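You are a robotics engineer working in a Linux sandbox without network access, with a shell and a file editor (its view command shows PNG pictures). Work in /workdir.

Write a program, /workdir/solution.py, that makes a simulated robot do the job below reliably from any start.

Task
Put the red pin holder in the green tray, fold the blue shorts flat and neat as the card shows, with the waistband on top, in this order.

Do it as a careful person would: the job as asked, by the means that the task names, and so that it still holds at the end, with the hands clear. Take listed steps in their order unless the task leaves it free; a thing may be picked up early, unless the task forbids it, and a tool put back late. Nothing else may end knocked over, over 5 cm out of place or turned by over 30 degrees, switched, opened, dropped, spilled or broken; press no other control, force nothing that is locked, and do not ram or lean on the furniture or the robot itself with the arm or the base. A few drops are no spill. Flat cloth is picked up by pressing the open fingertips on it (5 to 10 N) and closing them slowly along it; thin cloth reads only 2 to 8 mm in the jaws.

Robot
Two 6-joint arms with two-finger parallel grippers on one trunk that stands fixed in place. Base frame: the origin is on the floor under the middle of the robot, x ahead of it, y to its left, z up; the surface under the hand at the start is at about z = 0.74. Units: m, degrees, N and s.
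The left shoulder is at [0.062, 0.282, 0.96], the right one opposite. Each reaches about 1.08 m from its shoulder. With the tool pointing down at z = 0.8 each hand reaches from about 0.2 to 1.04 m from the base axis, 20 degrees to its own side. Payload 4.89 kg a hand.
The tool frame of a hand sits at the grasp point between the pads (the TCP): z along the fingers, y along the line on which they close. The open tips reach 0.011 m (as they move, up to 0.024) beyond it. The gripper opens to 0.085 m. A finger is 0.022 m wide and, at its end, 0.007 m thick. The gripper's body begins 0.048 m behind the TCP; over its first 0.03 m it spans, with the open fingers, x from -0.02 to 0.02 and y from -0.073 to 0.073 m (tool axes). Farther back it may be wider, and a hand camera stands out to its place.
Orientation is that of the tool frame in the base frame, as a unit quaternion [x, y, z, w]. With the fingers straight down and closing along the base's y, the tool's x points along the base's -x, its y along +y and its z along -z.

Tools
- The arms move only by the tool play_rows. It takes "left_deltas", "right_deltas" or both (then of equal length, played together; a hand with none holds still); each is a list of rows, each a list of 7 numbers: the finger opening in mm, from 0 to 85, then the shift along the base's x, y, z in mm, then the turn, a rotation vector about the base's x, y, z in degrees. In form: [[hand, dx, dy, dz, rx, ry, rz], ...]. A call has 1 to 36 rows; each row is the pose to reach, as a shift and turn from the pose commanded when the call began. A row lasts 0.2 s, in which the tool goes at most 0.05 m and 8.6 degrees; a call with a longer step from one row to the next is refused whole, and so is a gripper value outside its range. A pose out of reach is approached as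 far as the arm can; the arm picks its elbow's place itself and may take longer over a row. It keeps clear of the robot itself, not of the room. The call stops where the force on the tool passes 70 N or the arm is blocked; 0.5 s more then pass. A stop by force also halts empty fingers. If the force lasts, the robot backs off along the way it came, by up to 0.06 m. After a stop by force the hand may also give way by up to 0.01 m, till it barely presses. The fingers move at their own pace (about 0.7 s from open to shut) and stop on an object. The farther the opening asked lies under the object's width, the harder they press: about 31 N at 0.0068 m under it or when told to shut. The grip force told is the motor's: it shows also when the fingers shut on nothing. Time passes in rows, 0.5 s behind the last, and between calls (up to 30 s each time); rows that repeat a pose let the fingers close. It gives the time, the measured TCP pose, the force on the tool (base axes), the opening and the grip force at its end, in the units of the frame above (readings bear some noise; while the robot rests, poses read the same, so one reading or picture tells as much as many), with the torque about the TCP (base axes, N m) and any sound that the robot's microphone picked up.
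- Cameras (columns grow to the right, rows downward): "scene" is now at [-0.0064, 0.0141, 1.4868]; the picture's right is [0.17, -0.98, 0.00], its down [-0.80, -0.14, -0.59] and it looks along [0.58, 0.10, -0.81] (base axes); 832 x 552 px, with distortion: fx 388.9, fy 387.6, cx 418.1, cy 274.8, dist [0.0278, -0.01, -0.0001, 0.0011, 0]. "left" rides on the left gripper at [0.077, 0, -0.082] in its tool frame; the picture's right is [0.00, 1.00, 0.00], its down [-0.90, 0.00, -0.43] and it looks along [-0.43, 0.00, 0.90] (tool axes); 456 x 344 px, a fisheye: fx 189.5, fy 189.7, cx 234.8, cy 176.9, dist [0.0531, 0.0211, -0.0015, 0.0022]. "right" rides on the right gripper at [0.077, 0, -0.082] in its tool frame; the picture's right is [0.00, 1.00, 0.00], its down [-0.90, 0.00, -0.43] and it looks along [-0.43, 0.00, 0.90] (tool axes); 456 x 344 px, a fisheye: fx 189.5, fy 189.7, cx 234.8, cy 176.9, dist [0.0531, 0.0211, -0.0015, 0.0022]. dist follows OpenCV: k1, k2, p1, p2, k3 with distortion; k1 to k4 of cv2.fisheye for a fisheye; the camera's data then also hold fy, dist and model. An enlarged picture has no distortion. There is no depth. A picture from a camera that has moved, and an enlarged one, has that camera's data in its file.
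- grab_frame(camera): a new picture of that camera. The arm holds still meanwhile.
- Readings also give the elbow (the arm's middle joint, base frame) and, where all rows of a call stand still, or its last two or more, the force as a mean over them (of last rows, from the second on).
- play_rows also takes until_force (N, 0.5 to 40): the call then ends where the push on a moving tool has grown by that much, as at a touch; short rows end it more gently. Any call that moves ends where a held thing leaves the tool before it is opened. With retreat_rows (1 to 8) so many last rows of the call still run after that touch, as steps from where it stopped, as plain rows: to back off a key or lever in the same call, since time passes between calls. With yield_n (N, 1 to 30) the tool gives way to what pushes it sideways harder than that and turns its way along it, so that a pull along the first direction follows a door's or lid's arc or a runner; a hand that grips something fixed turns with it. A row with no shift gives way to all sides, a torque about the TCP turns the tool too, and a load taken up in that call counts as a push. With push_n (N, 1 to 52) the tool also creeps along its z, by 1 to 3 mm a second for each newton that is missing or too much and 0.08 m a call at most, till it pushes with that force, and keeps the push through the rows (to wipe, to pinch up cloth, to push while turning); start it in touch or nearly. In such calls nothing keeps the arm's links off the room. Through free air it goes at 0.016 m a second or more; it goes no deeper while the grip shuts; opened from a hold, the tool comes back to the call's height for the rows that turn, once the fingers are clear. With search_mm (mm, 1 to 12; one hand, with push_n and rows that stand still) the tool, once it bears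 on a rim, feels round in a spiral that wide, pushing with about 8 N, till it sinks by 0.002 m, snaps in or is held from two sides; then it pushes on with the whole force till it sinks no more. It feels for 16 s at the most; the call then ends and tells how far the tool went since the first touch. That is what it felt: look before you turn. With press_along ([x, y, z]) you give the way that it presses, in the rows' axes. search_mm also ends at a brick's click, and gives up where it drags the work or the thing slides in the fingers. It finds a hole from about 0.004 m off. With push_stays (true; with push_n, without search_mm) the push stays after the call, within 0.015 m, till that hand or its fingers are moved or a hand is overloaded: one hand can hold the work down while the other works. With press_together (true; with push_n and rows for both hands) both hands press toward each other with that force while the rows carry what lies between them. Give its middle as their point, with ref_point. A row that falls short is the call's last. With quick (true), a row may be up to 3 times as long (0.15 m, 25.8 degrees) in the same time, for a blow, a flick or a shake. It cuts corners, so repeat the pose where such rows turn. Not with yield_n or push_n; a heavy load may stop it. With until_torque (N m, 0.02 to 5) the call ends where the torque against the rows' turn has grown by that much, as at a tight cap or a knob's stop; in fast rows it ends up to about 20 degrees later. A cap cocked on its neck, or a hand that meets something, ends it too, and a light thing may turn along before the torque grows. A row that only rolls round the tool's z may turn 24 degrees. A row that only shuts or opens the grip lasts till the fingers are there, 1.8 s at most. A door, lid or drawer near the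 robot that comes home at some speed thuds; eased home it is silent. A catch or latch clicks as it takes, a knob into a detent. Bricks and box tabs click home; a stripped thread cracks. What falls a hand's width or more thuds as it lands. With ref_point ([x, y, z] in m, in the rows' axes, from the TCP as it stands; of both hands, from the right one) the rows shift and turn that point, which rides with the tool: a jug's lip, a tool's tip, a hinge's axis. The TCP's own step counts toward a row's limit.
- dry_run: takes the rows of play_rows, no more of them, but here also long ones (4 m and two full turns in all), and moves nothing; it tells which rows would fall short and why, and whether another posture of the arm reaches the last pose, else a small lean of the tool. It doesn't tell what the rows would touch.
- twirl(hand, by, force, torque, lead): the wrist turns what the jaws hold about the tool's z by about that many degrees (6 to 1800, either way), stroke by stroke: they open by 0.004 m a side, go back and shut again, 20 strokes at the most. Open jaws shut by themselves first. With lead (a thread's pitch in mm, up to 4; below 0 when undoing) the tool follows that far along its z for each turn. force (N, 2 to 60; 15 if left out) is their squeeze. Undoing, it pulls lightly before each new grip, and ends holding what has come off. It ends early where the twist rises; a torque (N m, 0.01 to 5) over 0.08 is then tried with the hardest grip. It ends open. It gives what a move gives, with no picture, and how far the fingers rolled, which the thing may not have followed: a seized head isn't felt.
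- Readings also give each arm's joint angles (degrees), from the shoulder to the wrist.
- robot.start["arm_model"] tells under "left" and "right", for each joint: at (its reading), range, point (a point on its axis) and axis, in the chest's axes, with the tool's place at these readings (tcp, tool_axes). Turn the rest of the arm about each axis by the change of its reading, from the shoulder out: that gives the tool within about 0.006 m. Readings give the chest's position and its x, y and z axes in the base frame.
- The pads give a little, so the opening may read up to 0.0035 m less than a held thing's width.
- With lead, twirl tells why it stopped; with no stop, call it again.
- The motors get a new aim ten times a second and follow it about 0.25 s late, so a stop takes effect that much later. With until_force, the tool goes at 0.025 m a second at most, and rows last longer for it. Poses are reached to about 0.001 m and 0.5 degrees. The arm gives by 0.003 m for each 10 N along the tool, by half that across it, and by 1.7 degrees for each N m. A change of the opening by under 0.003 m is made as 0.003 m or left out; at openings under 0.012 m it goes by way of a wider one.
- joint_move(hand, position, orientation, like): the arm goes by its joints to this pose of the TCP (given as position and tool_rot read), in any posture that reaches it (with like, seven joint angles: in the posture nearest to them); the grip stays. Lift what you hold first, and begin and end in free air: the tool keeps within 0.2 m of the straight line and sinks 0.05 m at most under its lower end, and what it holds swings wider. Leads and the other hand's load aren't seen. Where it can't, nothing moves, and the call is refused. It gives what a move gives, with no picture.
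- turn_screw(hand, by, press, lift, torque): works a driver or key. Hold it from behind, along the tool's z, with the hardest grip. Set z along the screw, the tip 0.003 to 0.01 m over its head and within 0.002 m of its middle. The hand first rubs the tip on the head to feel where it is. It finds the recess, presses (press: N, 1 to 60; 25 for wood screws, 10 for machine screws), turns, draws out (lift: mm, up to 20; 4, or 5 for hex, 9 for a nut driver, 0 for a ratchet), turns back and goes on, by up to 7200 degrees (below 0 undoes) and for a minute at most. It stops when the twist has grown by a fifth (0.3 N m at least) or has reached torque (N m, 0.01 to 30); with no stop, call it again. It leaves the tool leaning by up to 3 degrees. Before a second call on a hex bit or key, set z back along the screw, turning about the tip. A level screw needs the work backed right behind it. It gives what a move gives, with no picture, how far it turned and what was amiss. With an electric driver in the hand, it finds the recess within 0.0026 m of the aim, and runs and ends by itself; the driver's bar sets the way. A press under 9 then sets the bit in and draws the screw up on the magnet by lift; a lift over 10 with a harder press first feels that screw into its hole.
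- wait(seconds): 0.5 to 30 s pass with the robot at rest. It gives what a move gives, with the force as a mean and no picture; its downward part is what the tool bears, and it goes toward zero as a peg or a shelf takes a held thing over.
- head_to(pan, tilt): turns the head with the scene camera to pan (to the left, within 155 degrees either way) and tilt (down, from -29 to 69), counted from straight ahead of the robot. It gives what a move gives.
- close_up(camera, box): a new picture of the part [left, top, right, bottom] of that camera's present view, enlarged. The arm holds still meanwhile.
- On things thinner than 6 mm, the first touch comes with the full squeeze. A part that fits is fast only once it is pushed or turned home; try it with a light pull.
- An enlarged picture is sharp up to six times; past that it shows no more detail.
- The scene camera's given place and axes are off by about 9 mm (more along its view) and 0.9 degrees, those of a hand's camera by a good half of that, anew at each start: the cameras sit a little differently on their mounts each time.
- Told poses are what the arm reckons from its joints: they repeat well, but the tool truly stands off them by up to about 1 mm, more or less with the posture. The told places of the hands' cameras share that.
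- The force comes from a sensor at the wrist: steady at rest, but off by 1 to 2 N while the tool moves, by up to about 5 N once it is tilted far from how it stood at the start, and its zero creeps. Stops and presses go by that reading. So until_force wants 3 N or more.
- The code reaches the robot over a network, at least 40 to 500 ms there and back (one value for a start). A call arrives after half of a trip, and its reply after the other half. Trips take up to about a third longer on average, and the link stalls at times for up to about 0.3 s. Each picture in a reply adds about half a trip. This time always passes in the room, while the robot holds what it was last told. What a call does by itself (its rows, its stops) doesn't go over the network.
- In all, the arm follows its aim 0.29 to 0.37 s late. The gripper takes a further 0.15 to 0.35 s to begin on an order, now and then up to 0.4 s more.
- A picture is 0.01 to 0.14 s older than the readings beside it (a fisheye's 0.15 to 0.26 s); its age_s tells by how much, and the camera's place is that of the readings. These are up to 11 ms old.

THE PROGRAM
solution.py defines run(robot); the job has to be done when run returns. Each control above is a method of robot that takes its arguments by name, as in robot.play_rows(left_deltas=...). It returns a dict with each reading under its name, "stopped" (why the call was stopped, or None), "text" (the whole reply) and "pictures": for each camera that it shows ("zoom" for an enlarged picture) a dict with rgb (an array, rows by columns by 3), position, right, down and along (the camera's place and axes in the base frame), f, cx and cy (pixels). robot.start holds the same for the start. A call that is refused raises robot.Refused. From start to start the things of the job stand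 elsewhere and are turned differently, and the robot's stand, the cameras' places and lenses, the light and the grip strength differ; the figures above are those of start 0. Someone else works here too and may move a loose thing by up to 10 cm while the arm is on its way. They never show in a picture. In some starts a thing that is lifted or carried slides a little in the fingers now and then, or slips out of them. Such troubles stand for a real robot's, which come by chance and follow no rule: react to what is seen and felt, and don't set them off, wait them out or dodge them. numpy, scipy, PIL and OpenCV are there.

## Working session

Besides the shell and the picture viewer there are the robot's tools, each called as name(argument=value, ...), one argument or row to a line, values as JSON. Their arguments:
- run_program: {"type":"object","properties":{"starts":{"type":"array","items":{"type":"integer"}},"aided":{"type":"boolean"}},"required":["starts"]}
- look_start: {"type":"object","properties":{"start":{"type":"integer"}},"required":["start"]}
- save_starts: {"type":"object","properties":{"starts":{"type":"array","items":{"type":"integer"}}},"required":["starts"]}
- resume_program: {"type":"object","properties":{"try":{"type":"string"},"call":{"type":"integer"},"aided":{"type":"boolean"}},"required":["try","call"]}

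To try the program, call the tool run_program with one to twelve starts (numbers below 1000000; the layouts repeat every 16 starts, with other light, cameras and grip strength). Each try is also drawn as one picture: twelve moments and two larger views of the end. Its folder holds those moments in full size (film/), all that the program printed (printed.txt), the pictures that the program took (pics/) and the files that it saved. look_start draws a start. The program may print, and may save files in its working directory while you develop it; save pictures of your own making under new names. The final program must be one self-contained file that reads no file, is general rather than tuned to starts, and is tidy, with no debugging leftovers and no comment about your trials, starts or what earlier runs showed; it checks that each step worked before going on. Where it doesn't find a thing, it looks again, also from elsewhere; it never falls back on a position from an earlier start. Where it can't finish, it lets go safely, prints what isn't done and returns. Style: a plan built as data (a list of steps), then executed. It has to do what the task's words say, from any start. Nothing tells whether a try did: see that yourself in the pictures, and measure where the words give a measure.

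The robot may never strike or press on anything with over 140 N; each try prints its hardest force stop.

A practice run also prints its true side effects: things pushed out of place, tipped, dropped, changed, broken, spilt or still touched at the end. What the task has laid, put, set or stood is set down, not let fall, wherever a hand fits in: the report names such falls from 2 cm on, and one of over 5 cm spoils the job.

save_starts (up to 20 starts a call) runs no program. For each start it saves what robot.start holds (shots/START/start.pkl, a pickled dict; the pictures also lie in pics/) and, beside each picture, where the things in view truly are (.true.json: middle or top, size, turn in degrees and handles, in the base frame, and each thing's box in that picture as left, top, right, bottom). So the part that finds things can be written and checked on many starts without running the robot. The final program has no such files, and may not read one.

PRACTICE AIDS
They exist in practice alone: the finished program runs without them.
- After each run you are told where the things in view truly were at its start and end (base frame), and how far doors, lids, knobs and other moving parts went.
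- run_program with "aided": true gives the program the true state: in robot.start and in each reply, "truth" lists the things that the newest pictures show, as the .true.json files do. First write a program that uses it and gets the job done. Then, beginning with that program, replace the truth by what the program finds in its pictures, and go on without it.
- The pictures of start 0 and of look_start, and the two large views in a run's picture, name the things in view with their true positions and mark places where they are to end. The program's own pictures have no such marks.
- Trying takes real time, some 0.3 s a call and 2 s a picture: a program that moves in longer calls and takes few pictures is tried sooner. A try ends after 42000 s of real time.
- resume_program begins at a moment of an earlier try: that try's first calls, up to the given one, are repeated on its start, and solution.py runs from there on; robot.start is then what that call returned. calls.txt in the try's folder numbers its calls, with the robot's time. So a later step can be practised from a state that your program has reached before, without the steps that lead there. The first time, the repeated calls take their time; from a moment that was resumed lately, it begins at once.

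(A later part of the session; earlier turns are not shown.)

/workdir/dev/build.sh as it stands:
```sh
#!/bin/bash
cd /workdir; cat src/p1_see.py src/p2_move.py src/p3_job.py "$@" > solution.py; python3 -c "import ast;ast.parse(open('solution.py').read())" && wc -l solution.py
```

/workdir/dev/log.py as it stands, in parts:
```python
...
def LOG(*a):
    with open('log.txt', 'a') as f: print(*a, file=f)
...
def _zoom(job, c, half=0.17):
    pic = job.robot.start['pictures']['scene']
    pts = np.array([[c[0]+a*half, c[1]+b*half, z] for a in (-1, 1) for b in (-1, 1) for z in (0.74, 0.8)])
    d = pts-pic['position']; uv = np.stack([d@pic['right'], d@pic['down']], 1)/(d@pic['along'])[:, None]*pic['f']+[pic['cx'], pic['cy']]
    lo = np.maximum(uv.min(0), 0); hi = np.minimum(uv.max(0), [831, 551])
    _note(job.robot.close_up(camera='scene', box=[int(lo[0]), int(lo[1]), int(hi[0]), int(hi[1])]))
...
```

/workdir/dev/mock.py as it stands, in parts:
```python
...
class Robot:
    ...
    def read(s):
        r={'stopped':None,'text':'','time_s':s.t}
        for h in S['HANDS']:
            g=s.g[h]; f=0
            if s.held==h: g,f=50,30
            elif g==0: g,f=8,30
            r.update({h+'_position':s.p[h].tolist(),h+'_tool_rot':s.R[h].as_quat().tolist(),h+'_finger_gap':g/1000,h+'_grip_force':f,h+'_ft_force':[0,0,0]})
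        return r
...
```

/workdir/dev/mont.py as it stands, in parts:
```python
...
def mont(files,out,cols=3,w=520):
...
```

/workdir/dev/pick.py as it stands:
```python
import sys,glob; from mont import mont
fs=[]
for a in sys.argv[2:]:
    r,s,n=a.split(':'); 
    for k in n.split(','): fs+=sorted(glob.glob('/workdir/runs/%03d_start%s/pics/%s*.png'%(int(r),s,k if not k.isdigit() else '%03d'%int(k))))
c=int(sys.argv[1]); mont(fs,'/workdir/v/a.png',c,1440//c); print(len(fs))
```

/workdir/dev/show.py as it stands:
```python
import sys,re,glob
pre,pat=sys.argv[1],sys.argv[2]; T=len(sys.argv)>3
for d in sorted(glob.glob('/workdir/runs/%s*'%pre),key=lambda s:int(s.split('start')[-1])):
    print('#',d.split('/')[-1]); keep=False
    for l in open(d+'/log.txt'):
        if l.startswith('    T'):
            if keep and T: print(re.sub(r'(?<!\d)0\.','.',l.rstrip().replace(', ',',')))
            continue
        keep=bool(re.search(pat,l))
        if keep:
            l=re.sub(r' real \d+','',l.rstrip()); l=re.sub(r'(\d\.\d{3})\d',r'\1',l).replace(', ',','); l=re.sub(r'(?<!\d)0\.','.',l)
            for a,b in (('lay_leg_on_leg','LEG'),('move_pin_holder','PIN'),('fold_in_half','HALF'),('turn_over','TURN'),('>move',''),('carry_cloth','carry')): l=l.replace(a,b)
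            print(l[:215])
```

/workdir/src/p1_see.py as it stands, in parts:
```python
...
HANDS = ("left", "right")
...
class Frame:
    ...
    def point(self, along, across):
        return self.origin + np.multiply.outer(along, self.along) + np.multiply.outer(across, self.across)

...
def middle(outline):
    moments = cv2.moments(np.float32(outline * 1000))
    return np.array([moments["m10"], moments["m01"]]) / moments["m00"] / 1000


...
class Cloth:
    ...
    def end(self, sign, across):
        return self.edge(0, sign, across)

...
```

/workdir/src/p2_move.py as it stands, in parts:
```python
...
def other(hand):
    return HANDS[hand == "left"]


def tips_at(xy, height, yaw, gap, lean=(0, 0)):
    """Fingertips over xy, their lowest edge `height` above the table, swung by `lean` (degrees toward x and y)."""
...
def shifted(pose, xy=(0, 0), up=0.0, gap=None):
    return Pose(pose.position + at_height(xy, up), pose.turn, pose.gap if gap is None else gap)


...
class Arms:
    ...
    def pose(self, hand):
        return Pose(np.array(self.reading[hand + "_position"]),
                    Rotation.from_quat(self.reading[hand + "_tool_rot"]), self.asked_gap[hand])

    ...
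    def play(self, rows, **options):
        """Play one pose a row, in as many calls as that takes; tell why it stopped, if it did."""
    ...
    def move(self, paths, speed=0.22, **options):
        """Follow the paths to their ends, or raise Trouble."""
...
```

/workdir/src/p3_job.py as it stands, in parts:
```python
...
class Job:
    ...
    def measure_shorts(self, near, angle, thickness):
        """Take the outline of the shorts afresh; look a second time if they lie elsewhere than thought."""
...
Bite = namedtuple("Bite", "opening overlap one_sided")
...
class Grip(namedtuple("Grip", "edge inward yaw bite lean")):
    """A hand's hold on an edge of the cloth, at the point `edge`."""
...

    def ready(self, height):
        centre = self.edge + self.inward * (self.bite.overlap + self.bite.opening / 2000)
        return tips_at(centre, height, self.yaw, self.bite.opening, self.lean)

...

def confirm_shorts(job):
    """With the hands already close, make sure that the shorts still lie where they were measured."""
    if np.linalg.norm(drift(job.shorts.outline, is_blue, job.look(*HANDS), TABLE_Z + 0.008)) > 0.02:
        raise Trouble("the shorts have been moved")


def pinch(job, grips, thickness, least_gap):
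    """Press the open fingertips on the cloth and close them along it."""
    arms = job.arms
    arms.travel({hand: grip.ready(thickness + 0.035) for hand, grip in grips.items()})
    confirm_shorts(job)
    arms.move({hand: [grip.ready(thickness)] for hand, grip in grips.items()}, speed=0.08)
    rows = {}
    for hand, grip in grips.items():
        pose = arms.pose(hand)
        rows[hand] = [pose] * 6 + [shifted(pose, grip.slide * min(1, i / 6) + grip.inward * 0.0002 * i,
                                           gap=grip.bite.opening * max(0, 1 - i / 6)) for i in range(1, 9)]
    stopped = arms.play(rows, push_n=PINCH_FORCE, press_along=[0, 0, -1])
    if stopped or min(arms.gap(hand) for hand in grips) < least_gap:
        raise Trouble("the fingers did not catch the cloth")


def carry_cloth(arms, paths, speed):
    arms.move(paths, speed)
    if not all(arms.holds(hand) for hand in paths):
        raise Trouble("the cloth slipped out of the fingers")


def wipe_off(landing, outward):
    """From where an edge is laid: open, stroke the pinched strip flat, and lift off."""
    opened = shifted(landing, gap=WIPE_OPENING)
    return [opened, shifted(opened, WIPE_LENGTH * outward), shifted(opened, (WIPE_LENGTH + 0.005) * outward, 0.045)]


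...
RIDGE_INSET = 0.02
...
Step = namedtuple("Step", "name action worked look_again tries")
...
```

```bash
cd /workdir; cat > dev/zooms.py <<'EOF'
"""zooms.py RUN starts idx : montage of the idx-th zoom pictures of each start."""
import sys,glob; from mont import mont
run,starts,idx=int(sys.argv[1]),sys.argv[2].split(','),[int(i) for i in sys.argv[3].split(',')]
kind=sys.argv[4] if len(sys.argv)>4 else 'zoom'
fs=[]
for s in starts:
    z=sorted(glob.glob('/workdir/runs/%03d_start%s/pics/*_%s.png'%(run,s,kind))); fs+=[z[max(-len(z),min(i,len(z)-1))] for i in idx]
c=int(sys.argv[5]) if len(sys.argv)>5 else len(idx); mont(fs,'/workdir/v/a.png',c,1500//c)
EOF
cat dev/mont.py | head -20; cd dev; python3 zooms.py 11 32,36,40,41 -5,-4,-3,-2,-1
```

```text
import sys,glob,cv2,numpy as np
def mont(files,out,cols=3,w=520):
    ims=[]
    for f in files:
        im=cv2.imread(f) if isinstance(f,str) else f
        h=int(w*0.72); s=min(w/im.shape[1],h/im.shape[0])
        im=cv2.resize(im,None,fx=s,fy=s,interpolation=cv2.INTER_AREA)
        c=np.zeros((h,w,3),np.uint8); c[:im.shape[0],:im.shape[1]]=im[:h,:w]
        if isinstance(f,str): cv2.putText(c,f.split('/')[-1][:-4],(4,16),0,.55,(0,255,255),2)
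        ims.append(c)
    while len(ims)%cols: ims.append(np.zeros_like(ims[0]))
    cv2.imwrite(out,np.vstack([np.hstack(ims[i:i+cols]) for i in range(0,len(ims),cols)]))
if __name__=='__main__':
    d=sorted(glob.glob('/workdir/runs/%s*'%sys.argv[1]))[-1]
    fs=[f for f in sorted(glob.glob(d+'/pics/*.png')) if not f.split('/')[-1].startswith('000')]
    if len(sys.argv)>2: fs=eval('fs[%s]'%sys.argv[2])
    cols=int(sys.argv[3]) if len(sys.argv)>3 else 3
    print(d,len(fs)); mont(fs,'/workdir/v/a.png',cols,1440//cols)
```

View /workdir/v/a.png

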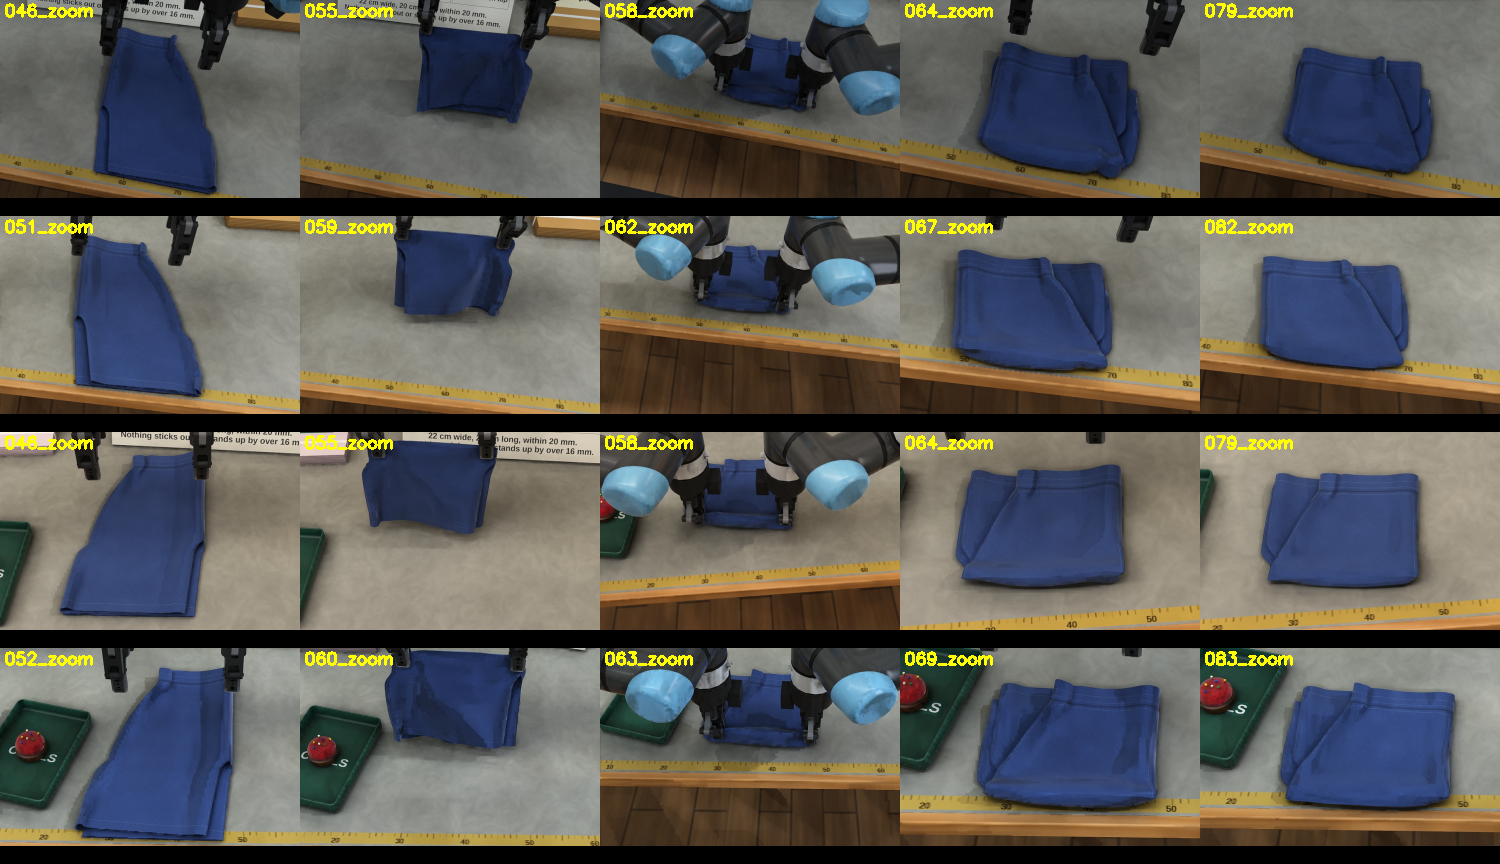

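```bash
cd /workdir/dev; python3 pick.py 3 11:40:046_zoom,079_zoom 11:34:1 11:41:052_zoom,083_zoom >/dev/null; python3 - <<'EOF'
import glob,cv2,numpy as np
from mont import mont
def z(s,i,box=None):
    f=sorted(glob.glob('/workdir/runs/011_start%d/pics/*_zoom.png'%s))[i]; im=cv2.imread(f)
    im=np.clip((im/255.)**0.6*270,0,255).astype(np.uint8)
    if box: h,w=im.shape[:2]; im=im[int(box[1]*h):int(box[3]*h),int(box[0]*w):int(box[2]*w)]
    return im
print(z(40,-1).shape)
mont([z(40,-5,(.15,.05,.8,.5)),z(40,-4,(.15,0,.8,.6)),z(40,-1,(.1,.1,.9,.9)),z(32,-5,(.2,.05,.85,.5)),z(32,-4,(.25,0,.9,.7)),z(32,-1,(.1,.1,.9,.9))],'/workdir/v/a.png',3,500)
EOF
```

```text
(550, 832, 3)
```

View /workdir/v/a.png

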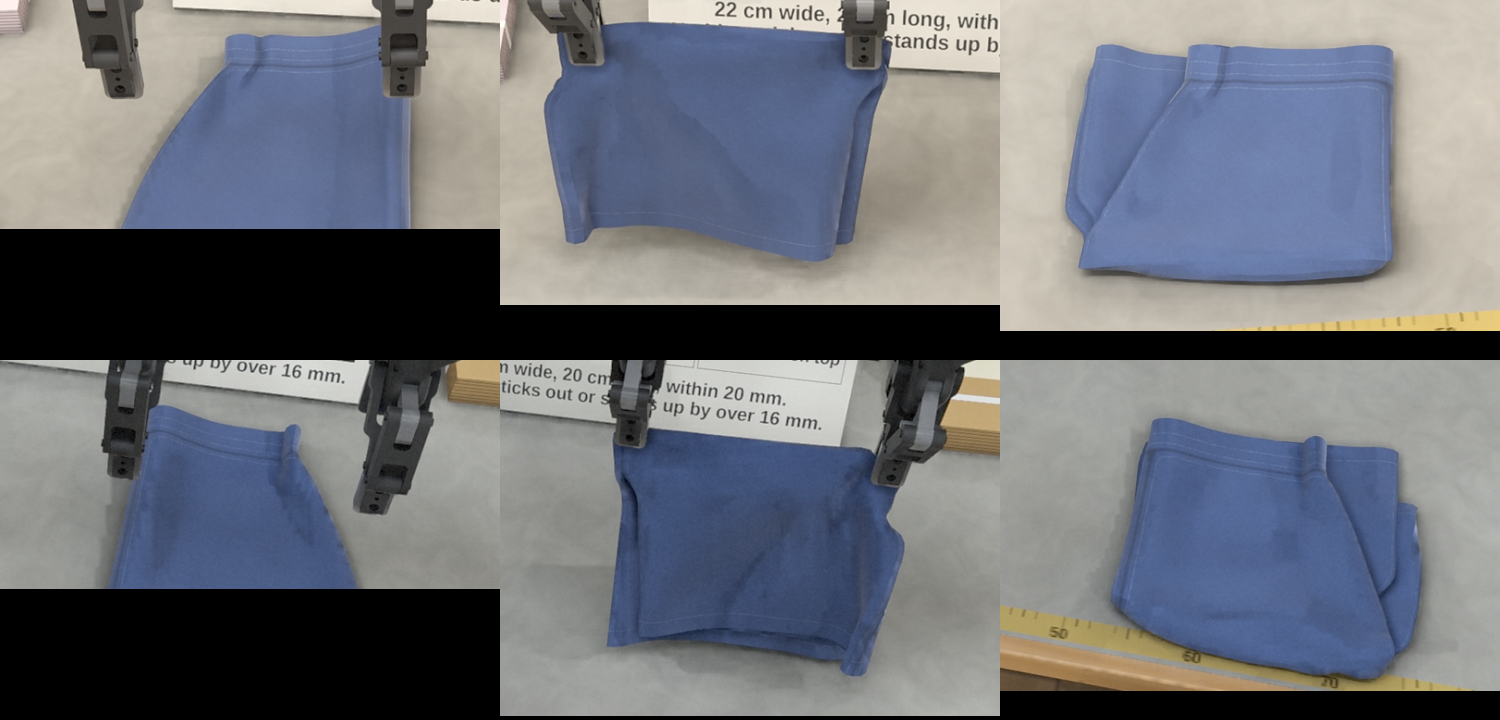

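```bash
cd /workdir; python3 - <<'EOF'
s=open('src/p3_job.py').read()
old=s[s.index("    def ready(self, height):"):s.index("def confirm_shorts")]
new='''    def closing(self, share, height):
        centre = self.edge + self.inward * (self.bite.overlap + self.bite.opening / 2000) + share * self.slide
        return tips_at(centre, height, self.yaw, self.bite.opening * (1 - share), self.lean)

    def ready(self, height):
        return self.closing(0, height)

    def shut(self):
        return self.closing(1, 0.003)


'''
s=s.replace(old,new)
old=s[s.index("    rows = {}\n    for hand, grip in grips.items():\n        pose = arms.pose(hand)"):s.index("    stopped = arms.play(rows, push_n")]
new='''    count = int(max(grip.bite.opening for grip in grips.values()) / 7)
    rows = {hand: [grip.ready(thickness)] * 6 + [shifted(grip.closing(min(1, i / count), thickness), 0.0002 * i * grip.inward)
                                                 for i in range(1, count + 3)] for hand, grip in grips.items()}
'''
s=s.replace(old,new)
open('src/p3_job.py','w').write(s)
EOF
cat > dev/v3.py <<'EOF'
_k = (START // 16 % 3) * 4 + {0: 0, 1: 1, 6: 2, 8: 3}[START % 16]
_NEAR, _FG, _FP = list(itertools.product((0.028, 0.05, 0.075), (50, 70), (0.022, 0.05)))[_k]
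RIDGE_BITE = Bite(56, -0.028, 0); RIDGE_INSET = 0.018
LOG('variant near', _NEAR, 'farG', _FG, 'farpos', _FP)
def lay_leg_on_leg(job):
    shorts = job.spread; frame = shorts.frame
    side = 1 if shorts.middle[1] > 0 else -1
    far = HANDS[side < 0]; near = other(far); s = -side
    grips = {far: Grip(frame.point(shorts.end(1, 0) - _FP, 0), s * frame.across, frame.angle, Bite(_FG, -_FG / 2000, 0), (0, 0)),
             near: Grip(frame.point(_NEAR, 0), s * frame.across, frame.angle, Bite(85, -0.0425, 0), (0, 0))}
    extra = {far: (85 - _FG) / 2000, near: 0}
    lifts = {h: [shifted(g.shut(), a * s * frame.across, up) for a, up in [(0, .03), (0, .11), (-.02, .21)]] for h, g in grips.items()}
    lays = {h: [shifted(g.shut(), (a + k * extra[h]) * s * frame.across, up) for a, up, k in [(-.10, .21, 0), (-.04, .17, 0), (.09, .05, 0), (.14, .007, 1)]] for h, g in grips.items()}
    pinch(job, grips, 0.009, least_gap=1.0)
    _zoom(job, shorts.middle, 0.2)
    carry_cloth(job.arms, lifts, 0.12); _zoom(job, shorts.middle, 0.2)
    carry_cloth(job.arms, lays, 0.12)
    job.arms.move({h: wipe_off(p[-1], s * frame.across) for h, p in lays.items()}, speed=0.07)
    job.open_side = -s
    job.measure_shorts(frame.point(shorts.centre[0], 0.07 * s), frame.angle, 0.008)
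    _zoom(job, job.shorts.middle, 0.19)
_half = fold_in_half
def fold_in_half(job):
    _half(job); _zoom(job, job.shorts.middle, 0.13)
PLAN = [PLAN[0], Step('lay', lay_leg_on_leg, leg_on_leg, None, 1), Step('fold', fold_in_half, folded_in_half, None, 1)]
EOF
dev/build.sh dev/log.py dev/v3.py
```

```text
1115 solution.py
```

run_program(
  starts=[48,49,54,56,64,65,70,72,80,81,86,88],
  aided=true,
)

```text
start 48: the program ran to its end; ended at 64 s after 37 calls; force stops 0; side effects: none; picture: runs/012_start48/film.png
truly, at the start (base frame, m): red pin holder middle [0.605, -0.266, 0.758], turned -45.0 degrees; green tray top [0.486, 0.463, 0.744], turned -79.0 degrees; blue shorts middle [0.547, 0.08, 0.743], its own corners (two of the hem, then the upper outer ends) [[0.366, 0.32, 0.748], [0.365, -0.16, 0.748], [0.729, -0.068, 0.748], [0.729, 0.224, 0.752]], the middle of its top edge [0.73, 0.08, 0.742], 100% lying open; green tray middle [0.486, 0.463, 0.752], turned -79.0 degrees; tissue paper pack middle [0.935, 0.51, 0.752], turned -92.0 degrees; folding card middle [0.881, 0.085, 0.873], turned -89.0 degrees
truly, at the end (base frame, m): red pin holder middle [0.605, -0.266, 0.758], turned -45.0 degrees; green tray top [0.486, 0.463, 0.744], turned -79.0 degrees; blue shorts middle [0.486, 0.002, 0.749], its own corners (two of the hem, then the upper outer ends) [[0.56, 0.134, 0.742], [0.582, 0.12, 0.749], [0.581, 0.038, 0.748], [0.567, 0.055, 0.768]], the middle of its top edge [0.582, -0.078, 0.774], 32% lying open; green tray middle [0.486, 0.463, 0.752], turned -79.0 degrees
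Done: the folded shorts are 0.232 m wide and 0.203 m long.
real 1198 s

start 49: the program ran to its end; ended at 66 s after 37 calls; force stops 0; side effects: none; picture: runs/012_start49/film.png
truly, at the start (base frame, m): red pin holder middle [0.81, -0.385, 0.758], turned 114.0 degrees; green tray top [0.689, 0.296, 0.744], turned -57.0 degrees; blue shorts middle [0.584, -0.073, 0.743], its own corners (two of the hem, then the upper outer ends) [[0.414, 0.175, 0.748], [0.392, -0.304, 0.748], [0.759, -0.229, 0.748], [0.773, 0.063, 0.752]], the middle of its top edge [0.767, -0.082, 0.742], 100% lying open; green tray middle [0.689, 0.296, 0.752], turned -57.0 degrees; folding card middle [0.936, -0.073, 0.873], turned -84.0 degrees
truly, at the end (base frame, m): red pin holder middle [0.81, -0.385, 0.758], turned 114.0 degrees; green tray top [0.689, 0.296, 0.744], turned -57.0 degrees; blue shorts middle [0.53, -0.008, 0.752], its own corners (two of the hem, then the upper outer ends) [[0.579, -0.013, 0.752], [0.555, -0.119, 0.742], [0.603, -0.03, 0.781], [0.645, -0.028, 0.748]], the middle of its top edge [0.61, 0.103, 0.752], 28% lying open
Done: the folded shorts are 0.224 m wide and 0.205 m long.
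real 1222 s

start 54: the program ran to its end; ended at 73 s after 37 calls; force stops 0; side effects: none; picture: runs/012_start54/film.png
truly, at the start (base frame, m): red pin holder middle [0.709, -0.415, 0.758], turned 62.0 degrees; green tray top [0.629, 0.328, 0.744], turned -98.0 degrees; blue shorts middle [0.548, -0.04, 0.743], its own corners (two of the hem, then the upper outer ends) [[0.342, 0.179, 0.748], [0.394, -0.298, 0.748], [0.746, -0.167, 0.748], [0.713, 0.123, 0.752]], the middle of its top edge [0.73, -0.02, 0.742], 100% lying open; green tray middle [0.629, 0.328, 0.752], turned -98.0 degrees; tissue paper pack middle [0.935, 0.36, 0.752], turned -92.0 degrees
truly, at the end (base frame, m): red pin holder middle [0.709, -0.415, 0.758], turned 62.0 degrees; green tray top [0.629, 0.328, 0.744], turned -98.0 degrees; blue shorts middle [0.451, 0.032, 0.75], its own corners (two of the hem, then the upper outer ends) [[0.56, -0.073, 0.75], [0.533, -0.083, 0.742], [0.544, -0.004, 0.776], [0.553, 0.004, 0.75]], the middle of its top edge [0.54, 0.135, 0.762], 31% lying open
Done: the folded shorts are 0.228 m wide and 0.199 m long.
real 1278 s

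start 56: the program ran to its end; ended at 71 s after 37 calls; force stops 0; side effects: none; picture: runs/012_start56/film.png
truly, at the start (base frame, m): red pin holder middle [0.69, -0.43, 0.758], turned -101.0 degrees; green tray top [0.524, 0.309, 0.744], turned -98.0 degrees; blue shorts middle [0.589, -0.093, 0.743], its own corners (two of the hem, then the upper outer ends) [[0.425, 0.159, 0.748], [0.392, -0.32, 0.748], [0.761, -0.253, 0.748], [0.781, 0.038, 0.752]], the middle of its top edge [0.772, -0.106, 0.742], 100% lying open; green tray middle [0.524, 0.309, 0.752], turned -98.0 degrees; folding card middle [0.891, -0.136, 0.873], turned -99.0 degrees
truly, at the end (base frame, m): red pin holder middle [0.69, -0.43, 0.758], turned -101.0 degrees; green tray top [0.524, 0.309, 0.744], turned -98.0 degrees; blue shorts middle [0.532, -0.012, 0.75], its own corners (two of the hem, then the upper outer ends) [[0.624, -0.132, 0.757], [0.606, -0.146, 0.743], [0.604, -0.069, 0.777], [0.618, -0.057, 0.753]], the middle of its top edge [0.626, 0.069, 0.769], 31% lying open
Done: the folded shorts are 0.232 m wide and 0.198 m long.
real 1295 s

start 64: the program ran to its end; ended at 64 s after 37 calls; force stops 0; side effects: none; picture: runs/012_start64/film.png
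truly, at the start (base frame, m): red pin holder middle [0.605, -0.266, 0.758], turned -45.0 degrees; green tray top [0.486, 0.463, 0.744], turned -79.0 degrees; blue shorts middle [0.547, 0.08, 0.743], its own corners (two of the hem, then the upper outer ends) [[0.366, 0.32, 0.748], [0.365, -0.16, 0.748], [0.729, -0.068, 0.748], [0.729, 0.224, 0.752]], the middle of its top edge [0.73, 0.08, 0.742], 100% lying open; green tray middle [0.486, 0.463, 0.752], turned -79.0 degrees; folding card middle [0.881, 0.085, 0.873], turned -89.0 degrees
truly, at the end (base frame, m): red pin holder middle [0.605, -0.266, 0.758], turned -45.0 degrees; green tray top [0.486, 0.463, 0.744], turned -79.0 degrees; blue shorts middle [0.457, 0.017, 0.752], its own corners (two of the hem, then the upper outer ends) [[0.493, 0.133, 0.742], [0.509, 0.052, 0.754], [0.58, 0.038, 0.744], [0.542, 0.047, 0.769]], the middle of its top edge [0.553, -0.089, 0.758], 28% lying open; green tray middle [0.486, 0.463, 0.752], turned -79.0 degrees
Done: the folded shorts are 0.232 m wide and 0.214 m long.
real 1276 s

start 65: the program ran to its end; ended at 67 s after 37 calls; force stops 0; side effects: none; picture: runs/012_start65/film.png
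truly, at the start (base frame, m): red pin holder middle [0.81, -0.385, 0.758], turned 114.0 degrees; green tray top [0.689, 0.296, 0.744], turned -57.0 degrees; blue shorts middle [0.584, -0.073, 0.743], its own corners (two of the hem, then the upper outer ends) [[0.414, 0.175, 0.748], [0.392, -0.304, 0.748], [0.759, -0.229, 0.748], [0.773, 0.063, 0.752]], the middle of its top edge [0.767, -0.082, 0.742], 100% lying open; green tray middle [0.689, 0.296, 0.752], turned -57.0 degrees; tissue paper pack middle [0.985, 0.31, 0.752], turned -92.0 degrees; paper bag pack middle [0.985, -0.51, 0.755], turned -88.0 degrees; folding card middle [0.936, -0.073, 0.873], turned -84.0 degrees
truly, at the end (base frame, m): red pin holder middle [0.81, -0.385, 0.758], turned 114.0 degrees; green tray top [0.689, 0.296, 0.744], turned -57.0 degrees; blue shorts middle [0.529, -0.006, 0.75], its own corners (two of the hem, then the upper outer ends) [[0.606, -0.069, 0.759], [0.609, -0.106, 0.741], [0.607, -0.016, 0.777], [0.645, -0.012, 0.75]], the middle of its top edge [0.599, 0.118, 0.747], 31% lying open
Done: the folded shorts are 0.243 m wide and 0.213 m long.
real 1278 s

start 70: the program ran to its end; ended at 72 s after 37 calls; force stops 0; side effects: none; picture: runs/012_start70/film.png
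truly, at the start (base frame, m): red pin holder middle [0.709, -0.415, 0.758], turned 62.0 degrees; green tray top [0.629, 0.328, 0.744], turned -98.0 degrees; blue shorts middle [0.548, -0.04, 0.743], its own corners (two of the hem, then the upper outer ends) [[0.342, 0.179, 0.748], [0.394, -0.298, 0.748], [0.746, -0.167, 0.748], [0.713, 0.123, 0.752]], the middle of its top edge [0.73, -0.02, 0.742], 100% lying open; green tray middle [0.629, 0.328, 0.752], turned -98.0 degrees; folding card middle [0.917, -0.087, 0.873], turned -81.0 degrees
truly, at the end (base frame, m): red pin holder middle [0.709, -0.415, 0.758], turned 62.0 degrees; green tray top [0.629, 0.328, 0.744], turned -98.0 degrees; blue shorts middle [0.465, 0.009, 0.751], its own corners (two of the hem, then the upper outer ends) [[0.525, -0.028, 0.755], [0.542, -0.097, 0.741], [0.554, 0.007, 0.772], [0.583, 0.006, 0.747]], the middle of its top edge [0.537, 0.136, 0.743], 30% lying open
Done: the folded shorts are 0.236 m wide and 0.209 m long.
real 1326 s

start 72: the program ran to its end; ended at 43 s after 25 calls; force stops 0; side effects: none; picture: runs/012_start72/film.png
truly, at the start (base frame, m): red pin holder middle [0.69, -0.43, 0.758], turned -101.0 degrees; green tray top [0.524, 0.309, 0.744], turned -98.0 degrees; blue shorts middle [0.589, -0.093, 0.743], its own corners (two of the hem, then the upper outer ends) [[0.425, 0.159, 0.748], [0.392, -0.32, 0.748], [0.761, -0.253, 0.748], [0.781, 0.038, 0.752]], the middle of its top edge [0.772, -0.106, 0.742], 100% lying open; green tray middle [0.524, 0.309, 0.752], turned -98.0 degrees; folding card middle [0.891, -0.136, 0.873], turned -99.0 degrees
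truly, at the end (base frame, m): red pin holder middle [0.69, -0.43, 0.758], turned -101.0 degrees; green tray top [0.524, 0.309, 0.744], turned -98.0 degrees; blue shorts middle [0.611, -0.032, 0.745], its own corners (two of the hem, then the upper outer ends) [[0.408, -0.13, 0.748], [0.483, -0.227, 0.745], [0.808, -0.05, 0.751], [0.777, -0.056, 0.745]], the middle of its top edge [0.779, 0.086, 0.746], 63% lying open
Not done (it did not come out as it should): lay; fold
real 711 s

start 80: the program ran to its end; ended at 67 s after 37 calls; force stops 0; side effects: none; picture: runs/012_start80/film.png
truly, at the start (base frame, m): red pin holder middle [0.605, -0.266, 0.758], turned -45.0 degrees; green tray top [0.486, 0.463, 0.744], turned -79.0 degrees; blue shorts middle [0.547, 0.08, 0.743], its own corners (two of the hem, then the upper outer ends) [[0.366, 0.32, 0.748], [0.365, -0.16, 0.748], [0.729, -0.068, 0.748], [0.729, 0.224, 0.752]], the middle of its top edge [0.73, 0.08, 0.742], 100% lying open; green tray middle [0.486, 0.463, 0.752], turned -79.0 degrees; folding card middle [0.881, 0.085, 0.873], turned -89.0 degrees
truly, at the end (base frame, m): red pin holder middle [0.605, -0.266, 0.758], turned -45.0 degrees; green tray top [0.486, 0.463, 0.744], turned -79.0 degrees; blue shorts middle [0.458, 0.021, 0.752], its own corners (two of the hem, then the upper outer ends) [[0.499, 0.129, 0.744], [0.506, 0.195, 0.745], [0.583, 0.032, 0.745], [0.547, 0.045, 0.767]], the middle of its top edge [0.546, -0.094, 0.76], 33% lying open; green tray middle [0.486, 0.463, 0.752], turned -79.0 degrees
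Not done (it did not come out as it should): fold
real 1294 s

start 81: the program ran to its end; ended at 73 s after 37 calls; force stops 0; side effects: none; picture: runs/012_start81/film.png
truly, at the start (base frame, m): red pin holder middle [0.81, -0.385, 0.758], turned 114.0 degrees; green tray top [0.689, 0.296, 0.744], turned -57.0 degrees; blue shorts middle [0.584, -0.073, 0.743], its own corners (two of the hem, then the upper outer ends) [[0.414, 0.175, 0.748], [0.392, -0.304, 0.748], [0.759, -0.229, 0.748], [0.773, 0.063, 0.752]], the middle of its top edge [0.767, -0.082, 0.742], 100% lying open; green tray middle [0.689, 0.296, 0.752], turned -57.0 degrees
truly, at the end (base frame, m): red pin holder middle [0.81, -0.385, 0.758], turned 114.0 degrees; green tray top [0.689, 0.296, 0.744], turned -57.0 degrees; blue shorts middle [0.505, 0.022, 0.749], its own corners (two of the hem, then the upper outer ends) [[0.614, -0.099, 0.75], [0.562, -0.117, 0.743], [0.596, -0.003, 0.775], [0.597, -0.017, 0.751]], the middle of its top edge [0.592, 0.125, 0.743], 33% lying open
Done: the folded shorts are 0.246 m wide and 0.210 m long.
real 1202 s

start 86: the program ran to its end; ended at 81 s after 37 calls; force stops 0; side effects: none; picture: runs/012_start86/film.png
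truly, at the start (base frame, m): red pin holder middle [0.709, -0.415, 0.758], turned 62.0 degrees; green tray top [0.629, 0.328, 0.744], turned -98.0 degrees; blue shorts middle [0.548, -0.04, 0.743], its own corners (two of the hem, then the upper outer ends) [[0.342, 0.179, 0.748], [0.394, -0.298, 0.748], [0.746, -0.167, 0.748], [0.713, 0.123, 0.752]], the middle of its top edge [0.73, -0.02, 0.742], 100% lying open; green tray middle [0.629, 0.328, 0.752], turned -98.0 degrees; tissue paper pack middle [0.935, 0.36, 0.752], turned -92.0 degrees
truly, at the end (base frame, m): red pin holder middle [0.709, -0.415, 0.758], turned 62.0 degrees; green tray top [0.629, 0.328, 0.744], turned -98.0 degrees; blue shorts middle [0.451, 0.029, 0.75], its own corners (two of the hem, then the upper outer ends) [[0.568, -0.067, 0.747], [0.54, -0.087, 0.742], [0.548, -0.007, 0.771], [0.547, -0.003, 0.752]], the middle of its top edge [0.533, 0.135, 0.755], 31% lying open
Done: the folded shorts are 0.227 m wide and 0.202 m long.
real 1335 s

start 88: the program ran to its end; ended at 60 s after 32 calls; force stops 0; side effects: none; picture: runs/012_start88/film.png
truly, at the start (base frame, m): red pin holder middle [0.69, -0.43, 0.758], turned -101.0 degrees; green tray top [0.524, 0.309, 0.744], turned -98.0 degrees; blue shorts middle [0.589, -0.093, 0.743], its own corners (two of the hem, then the upper outer ends) [[0.425, 0.159, 0.748], [0.392, -0.32, 0.748], [0.761, -0.253, 0.748], [0.781, 0.038, 0.752]], the middle of its top edge [0.772, -0.106, 0.742], 100% lying open; paper bag pack middle [0.935, -0.51, 0.755], turned -88.0 degrees; green tray middle [0.524, 0.309, 0.752], turned -98.0 degrees; folding card middle [0.891, -0.136, 0.873], turned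 -99.0 degrees
truly, at the end (base frame, m): red pin holder middle [0.69, -0.43, 0.758], turned -101.0 degrees; green tray top [0.524, 0.309, 0.744], turned -98.0 degrees; blue shorts middle [0.6, -0.012, 0.746], its own corners (two of the hem, then the upper outer ends) [[0.422, -0.137, 0.742], [0.434, -0.142, 0.76], [0.768, -0.055, 0.766], [0.769, -0.055, 0.747]], the middle of its top edge [0.772, 0.086, 0.745], 49% lying open
fold: the fingers did not catch the cloth
Not done (it did not come out as it should): fold
real 975 s
```

```bash
cd /workdir; python3 dev/res.py 012 lay | sed 's/true None//' | cut -c1-110; python3 dev/show.py 012 'variant|>pinch t' | cut -c1-130 | grep -v "\.77[3-9]\].*g[58][056]\..*g[578][056]\.\|g[578][0-9]\../" | sed 's/\[[^]]*\] F\[[^]]*\]//g; s/[A-Z>]*pinch t=[0-9.]*//' | tr '\n' ' ' | sed 's/# /\n/g'; cd dev; python3 zooms.py 12 48,54,64,86 0,2,4,5,-2
```

```text
48     lay   side+1 ang +1.4 hem( -3,-13) waist( +1, -2) z h 6, 2 w22, 4 top 28 seen 248x370  t33
49     lay   side-1 ang +0.3 hem(+100,-148) waist(+33, -2) z h 9, 2 w25, 7 top 25 seen 234x387  t37
54     lay   side-1 ang +4.9 hem( -8,-13) waist( -3, -2) z h 7, 2 w24, 7 top 26 seen 248x372  t40
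56     lay   side-1 ang -3.0 hem( -3, -7) waist( +3, -5) z h21, 2 w25, 7 top 27 seen 238x379  t39
64     lay   side+1 ang +0.8 hem(+102,-148) waist(+36,-14) z h 3, 2 w20, 5 top 26 seen 248x390  t32
65     lay   side-1 ang +2.4 hem(+91,-129) waist(+28, +3) z h 7, 2 w22, 7 top 25 seen 227x389  t37
70     lay   side-1 ang +8.3 hem(+91,-129) waist(+29, -2) z h 4, 1 w20, 8 top 24 seen 233x390  t39
72     lay   side-1 ang -3.1 hem(-80,-93) waist(-31, +8) z h 5, 8 w11, 5 top 21 seen 320x398  t37
80     lay   side+1 ang +0.4 hem(+97,-135) waist(+34,-14) z h 3, 1 w20, 5 top 26 seen 245x389  t36
81     lay   side-1 ang -3.0 hem(-21, -8) waist( -6,+19) z h12, 3 w21, 8 top 22 seen 258x373  t40
86     lay   side-1 ang +6.1 hem( -7,-11) waist( -3, -3) z h 9, 2 w23, 7 top 26 seen 244x375  t45
88     lay   side-1 ang -0.3 hem( -6, -5) waist( +1, +2) z h20, 3 w25, 7 top 27 seen 236x376  t42

012_start48 variant near .028 farG 50 farpos .022  | l  g5.3/38 | r  g3.1/38  | l  g7.6/8 | r  g7.3/11 
012_start49 variant near .028 farG 50 farpos .05  | r  g5.6/19 | l  g6.5/4  | l  g6.5/16 | r  g7.7/8 
012_start54 variant near .028 farG 70 farpos .022  | r  g7.5/10 | l  g3.1/42  | l  g7.1/8 | r  g6.5/34 
012_start56 variant near .028 farG 70 farpos .05  | r  g8.0/5 | l  g3.2/18  | l  g7.0/24 | r  g8.0/7 
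012_start64 variant near .05 farG 50 farpos .022  | l  g4.8/43 | r  g2.0/43  | l  g6.8/38 | r  g6.8/20 
012_start65 variant near .05 farG 50 farpos .05  | r  g8.1/17 | l  g8.4/4  | l  g7.2/8 | r  g8.7/20 
012_start70 variant near .05 farG 70 farpos .022  | r  g9.3/26 | l  g6.4/4  | l  g6.7/7 | r  g8.0/24 
012_start72 variant near .05 farG 70 farpos .05  | r  g7.6/8 | l  g5.9/3 
012_start80 variant near .075 farG 50 farpos .022  | l  g5.1/20 | r  g4.9/4  | l  g8.1/18 | r  g8.4/16 
012_start81 variant near .075 farG 50 farpos .05  | r  g5.3/22 | l  g3.1/20  | l  g8.7/23 | r  g8.1/8 
012_start86 variant near .075 farG 70 farpos .022  | r  g7.2/11 | l  g3.2/35  | l  g8.4/14 | r  g8.4/27 
012_start88 variant near .075 farG 70 farpos .05  | r  g7.2/8 | l  g3.2/29  | l  g20.4/2 | r  g28.0/0 ['stopped in row 11 
```

View /workdir/v/a.png

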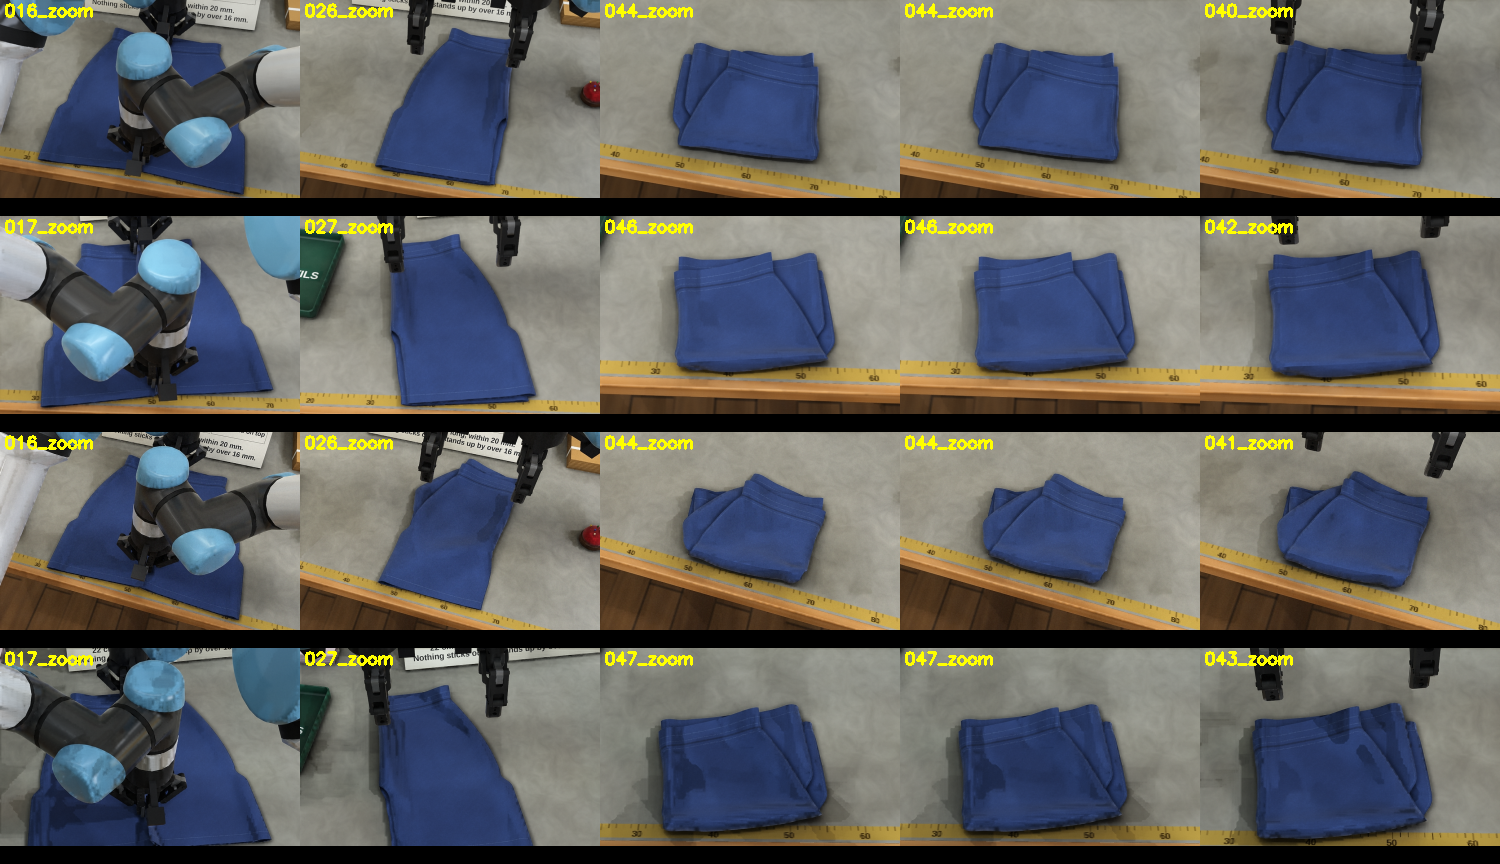

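```bash
cd /workdir; for s in 32 33 38 40 41 34; do grep "^    T" runs/011_start$s/log.txt | sed -n 4p | sed 's/0\././g'; done; grep -h "stopped in row" runs/012_start88/log.txt | cut -c1-420; python3 dev/show.py 011_start39 'LEG|lay_leg|leg fold' | cut -c1-330;  grep -h "out of reach" runs/011_start39/log.txt runs/011_start42/log.txt | cut -c150-520; python3 dev/show.py 011_start59 'lay_leg.*pinch t' | cut -c1-160; python3 dev/show.py 011 'feel_down' | grep -v '^#' | sed 's/.*feel_down//' | cut -c1-110
```

```text
    T [[.362, -.124, .754], [.367, -.156, .747], [.73, -.071, .746], [.725, -.031, .757]] neck [.733, .066, .756] top .772
    T [[.416, .175, .747], [.396, -.268, .752], [.757, -.191, .75], [.772, .06, .751]] neck [.766, -.083, .742] top .765
    T [[.344, .177, .747], [.393, -.263, .754], [.74, -.134, .749], [.715, .119, .751]] neck [.731, -.024, .742] top .767
    T [[.43, .156, .745], [.422, .122, .754], [.771, .004, .753], [.783, .033, .749]] neck [.77, -.099, .763] top .777
    T [[.454, .193, .746], [.457, -.289, .746], [.821, -.194, .747], [.818, .099, .751]] neck [.82, -.046, .742] top .758
    T [[.407, .297, .746], [.408, -.185, .746], [.772, -.092, .747], [.771, .201, .751]] neck [.772, .056, .742] top .758
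fold_in_half>fold_in_half>pinch t=50.4 real 873 | l [0.6015, 0.0691, 0.7691] F[0.1, -0.2, 3.7] g20.4/2 | r [0.6003, -0.0971, 0.7683] F[-0.5, -0.8, 1.2] g28.0/0 ['stopped in row 11 (right hand): the held thing left the tool; the commanded pose is now the measured one']
let_go>feel_down t=51.8 real 921 | l [0.6021, 0.0686, 0.7701] F[0.9, -1.2, 2.9] g7.2/19 | r [0.6005, -0.0963, 0.7688] F[-0.5, 0.6, 1.9] g7.6/11 ["stopped in row 2 (left hand): the force on the tool changed by as much as was asked; the commanded pose now lies on the row's line, as far along as the tool got"]
# 011_start39
    leg fold (-1,0,20,0)
    leg fold (-1,0,20,0)
    leg fold (-1,0,20,0)
LEG>pinch>travel t=56.4 | l [.562,-.244,.807] F[-.1,.1,.3] g44.4/0 | r [.895,-.166,.807] F[-.6,-.4,-.2] g44.0/0
LEG>pinch t=57.9 | r [.895,-.166,.772] F[-.7,-.5,.1] g44.0/0 | l [.563,-.241,.772] F[.1,-.4,.4] g44.4/0
LEG>pinch t=61.4 | r [.896,-.144,.767] F[-1.3,-2.6,7.2] g8.1/22 | l [.564,-.221,.766] F[1.3,-2.4,6.3] g5.6/16
LEG>carry t=66.9 | r [.895,.076,.776] F[-1.5,-.1,-.5] g7.8/22 | l [.578,.183,.772] F[-.6,-.2,3.6] g5.9/17
LEG t=68.5 | r [.896,.108,.775] F[-.6,-1.3,-.8] g21.5/0 | l [.579,.219,.770] F[.6,-.6,.8] g21.8/0 ['right hand out of reach,approached as far as the arm can: row 4 (row 4: joint 3 at its end (1 is at the shoulder); 
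'right hand out of reach, approached as far as the arm can: row 4 (row 4: joint 3 at its end (1 is at the shoulder); short by 0.004 m and 0.0 degrees)']
ight hand out of reach, approached as far as the arm can: row 5 (row 5: joint 3 at its end (1 is at the shoulder); short by 0.011 m and 0.0 degrees)']
# 011_start59
LEG>pinch t=67.3 | l [.754,.114,.767] F[-1.3,3.1,7.8] g4.4/36 | r [.424,.210,.767] F[1.3,1.1,6.0] g2.4/31
LEG>pinch t=87.7 | r [.755,-.099,.767] F[-1.2,-3.1,6.9] g8.4/6 | l [.422,-.194,.766] F[.3,-1.3,6.1] g3.6/37
 t=20.1 | l [.603,-.265,.763] F[.2,-.1,.1] g74.5/0
 t=31.5 | l [.487,.459,.768] F[.2,.3,.7] g49.3/32 ["stopped in row 8 (left hand): the force on the tool change
 t=16.8 | r [.808,-.387,.763] F[-.9,-.1,.3] g73.9/0
 t=25.8 | r [.500,.23,.763] F[-1.3,-1.2,4.2] g49.6/30
 t=39.9 | l [.501,.229,.764] F[-.3,.4,1.4] g74.5/0
 t=47.4 | l [.692,.293,.768] F[.1,-.5,2.2] g50.0/30 ["stopped in row 8 (left hand): the force on the tool chan
 t=16.9 | r [.709,-.299,.764] F[-.7,-.4,1.2] g74.5/0
 t=22.1 | r [.680,-.219,.764] F[.1,.5,.5] g49.3/39 ["stopped in row 5 (right hand): the force on the tool chan
 t=36.6 | l [.681,-.217,.764] F[-.1,-.6,.2] g74.5/0
 t=47.1 | l [.668,.485,.768] F[-.2,-.2,.4] g49.9/39 ["stopped in row 8 (left hand): the force on the tool chan
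 t=20.2 | r [.834,-.552,.763] F[.7,.4,-.2] g74.4/0
 t=29.6 | r [.579,.220,.764] F[-.2,.1,6.8] g49.9/39
 t=43.7 | l [.579,.221,.763] F[-.2,-.2,.9] g74.4/0
 t=50.7 | l [.76,.306,.767] F[-.2,-.3,.3] g49.9/39 ["stopped in row 8 (left hand): the force on the tool chang
 t=16.0 | l [.730,-.255,.765] F[-.5,-.4,.1] g74.3/0
 t=25.6 | l [.76,.375,.769] F[-.2,-.1,.8] g50.0/30 ["stopped in row 8 (left hand): the force on the tool chang
 t=20.6 | r [.876,-.488,.763] F[-.2,-.1,.3] g74.2/0
 t=29.2 | r [.760,.119,.764] F[.1,-1.4,.4] g49.7/22 ["stopped in row 5 (right hand): the force on the tool cha
 t=44.6 | l [.760,.118,.764] F[-.1,-.1,.5] g74.5/0
 t=51.9 | l [.833,.260,.768] F[-.2,.3,.1] g50.0/22 ["stopped in row 8 (left hand): the force on the tool chang
 t=17.5 | r [.702,-.415,.766] F[.4,.2,1.0] g74.2/0
 t=28.4 | r [.626,.325,.770] F[.5,.5,1.3] g49.7/25 ["stopped in row 8 (right hand): the force on the tool chan
 t=15.8 | r [.911,-.331,.764] F[-.7,-.1,.6] g74.0/0
 t=24.3 | r [.63,.28,.764] F[-2.7,-2.5,7.6] g49.6/24
 t=36.5 | l [.634,.279,.763] F[.3,-1.0,.5] g74.4/0
 t=43.6 | l [.776,.423,.767] F[.6,-.5,1.5] g50.0/24 ["stopped in row 8 (left hand): the force on the tool chan
 t=18.0 | r [.688,-.429,.764] F[.4,-.2,.3] g74.5/0
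 t=29.1 | r [.526,.308,.768] F[.8,-.3,.8] g49.6/44 ["stopped in row 8 (right hand): the force on the tool chan
 t=18.5 | r [.804,-.385,.765] F[-.2,-.8,.4] g74.1/0
 t=28.9 | r [.616,.302,.769] F[.1,.3,.9] g49.5/31 ["stopped in row 8 (right hand): the force on the tool chang
 t=18.1 | r [.930,-.277,.763] F[-.1,.1,.1] g74.1/0
 t=26.2 | r [.620,.289,.763] F[-1.0,-.8,5.7] g49.0/34
 t=40.0 | l [.619,.292,.764] F[.1,-.2,.1] g74.5/0
 t=47.0 | l [.824,.360,.768] F[.1,-.2,1.5] g49.8/34 ["stopped in row 8 (left hand): the force on the tool chan
 t=15.7 | r [.739,-.313,.764] F[-.3,.0,.1] g74.4/0
 t=20.0 | r [.640,-.260,.781] F[.2,-.2,1.1] g49.6/36 ["stopped in row 3 (right hand): the force on the tool ch
 t=31.7 | l [.641,-.259,.763] F[.6,.2,.9] g74.4/0
 t=41.2 | l [.665,.396,.767] F[.2,.1,1.4] g49.6/37 ["stopped in row 8 (left hand): the force on the tool chang
 t=68.2 | l [.754,.114,.766] F[-1.2,2.9,12.9] g4.4/37 | r [.424,.210,.766] F[.3,1.0,12.8] g2.4/30
```

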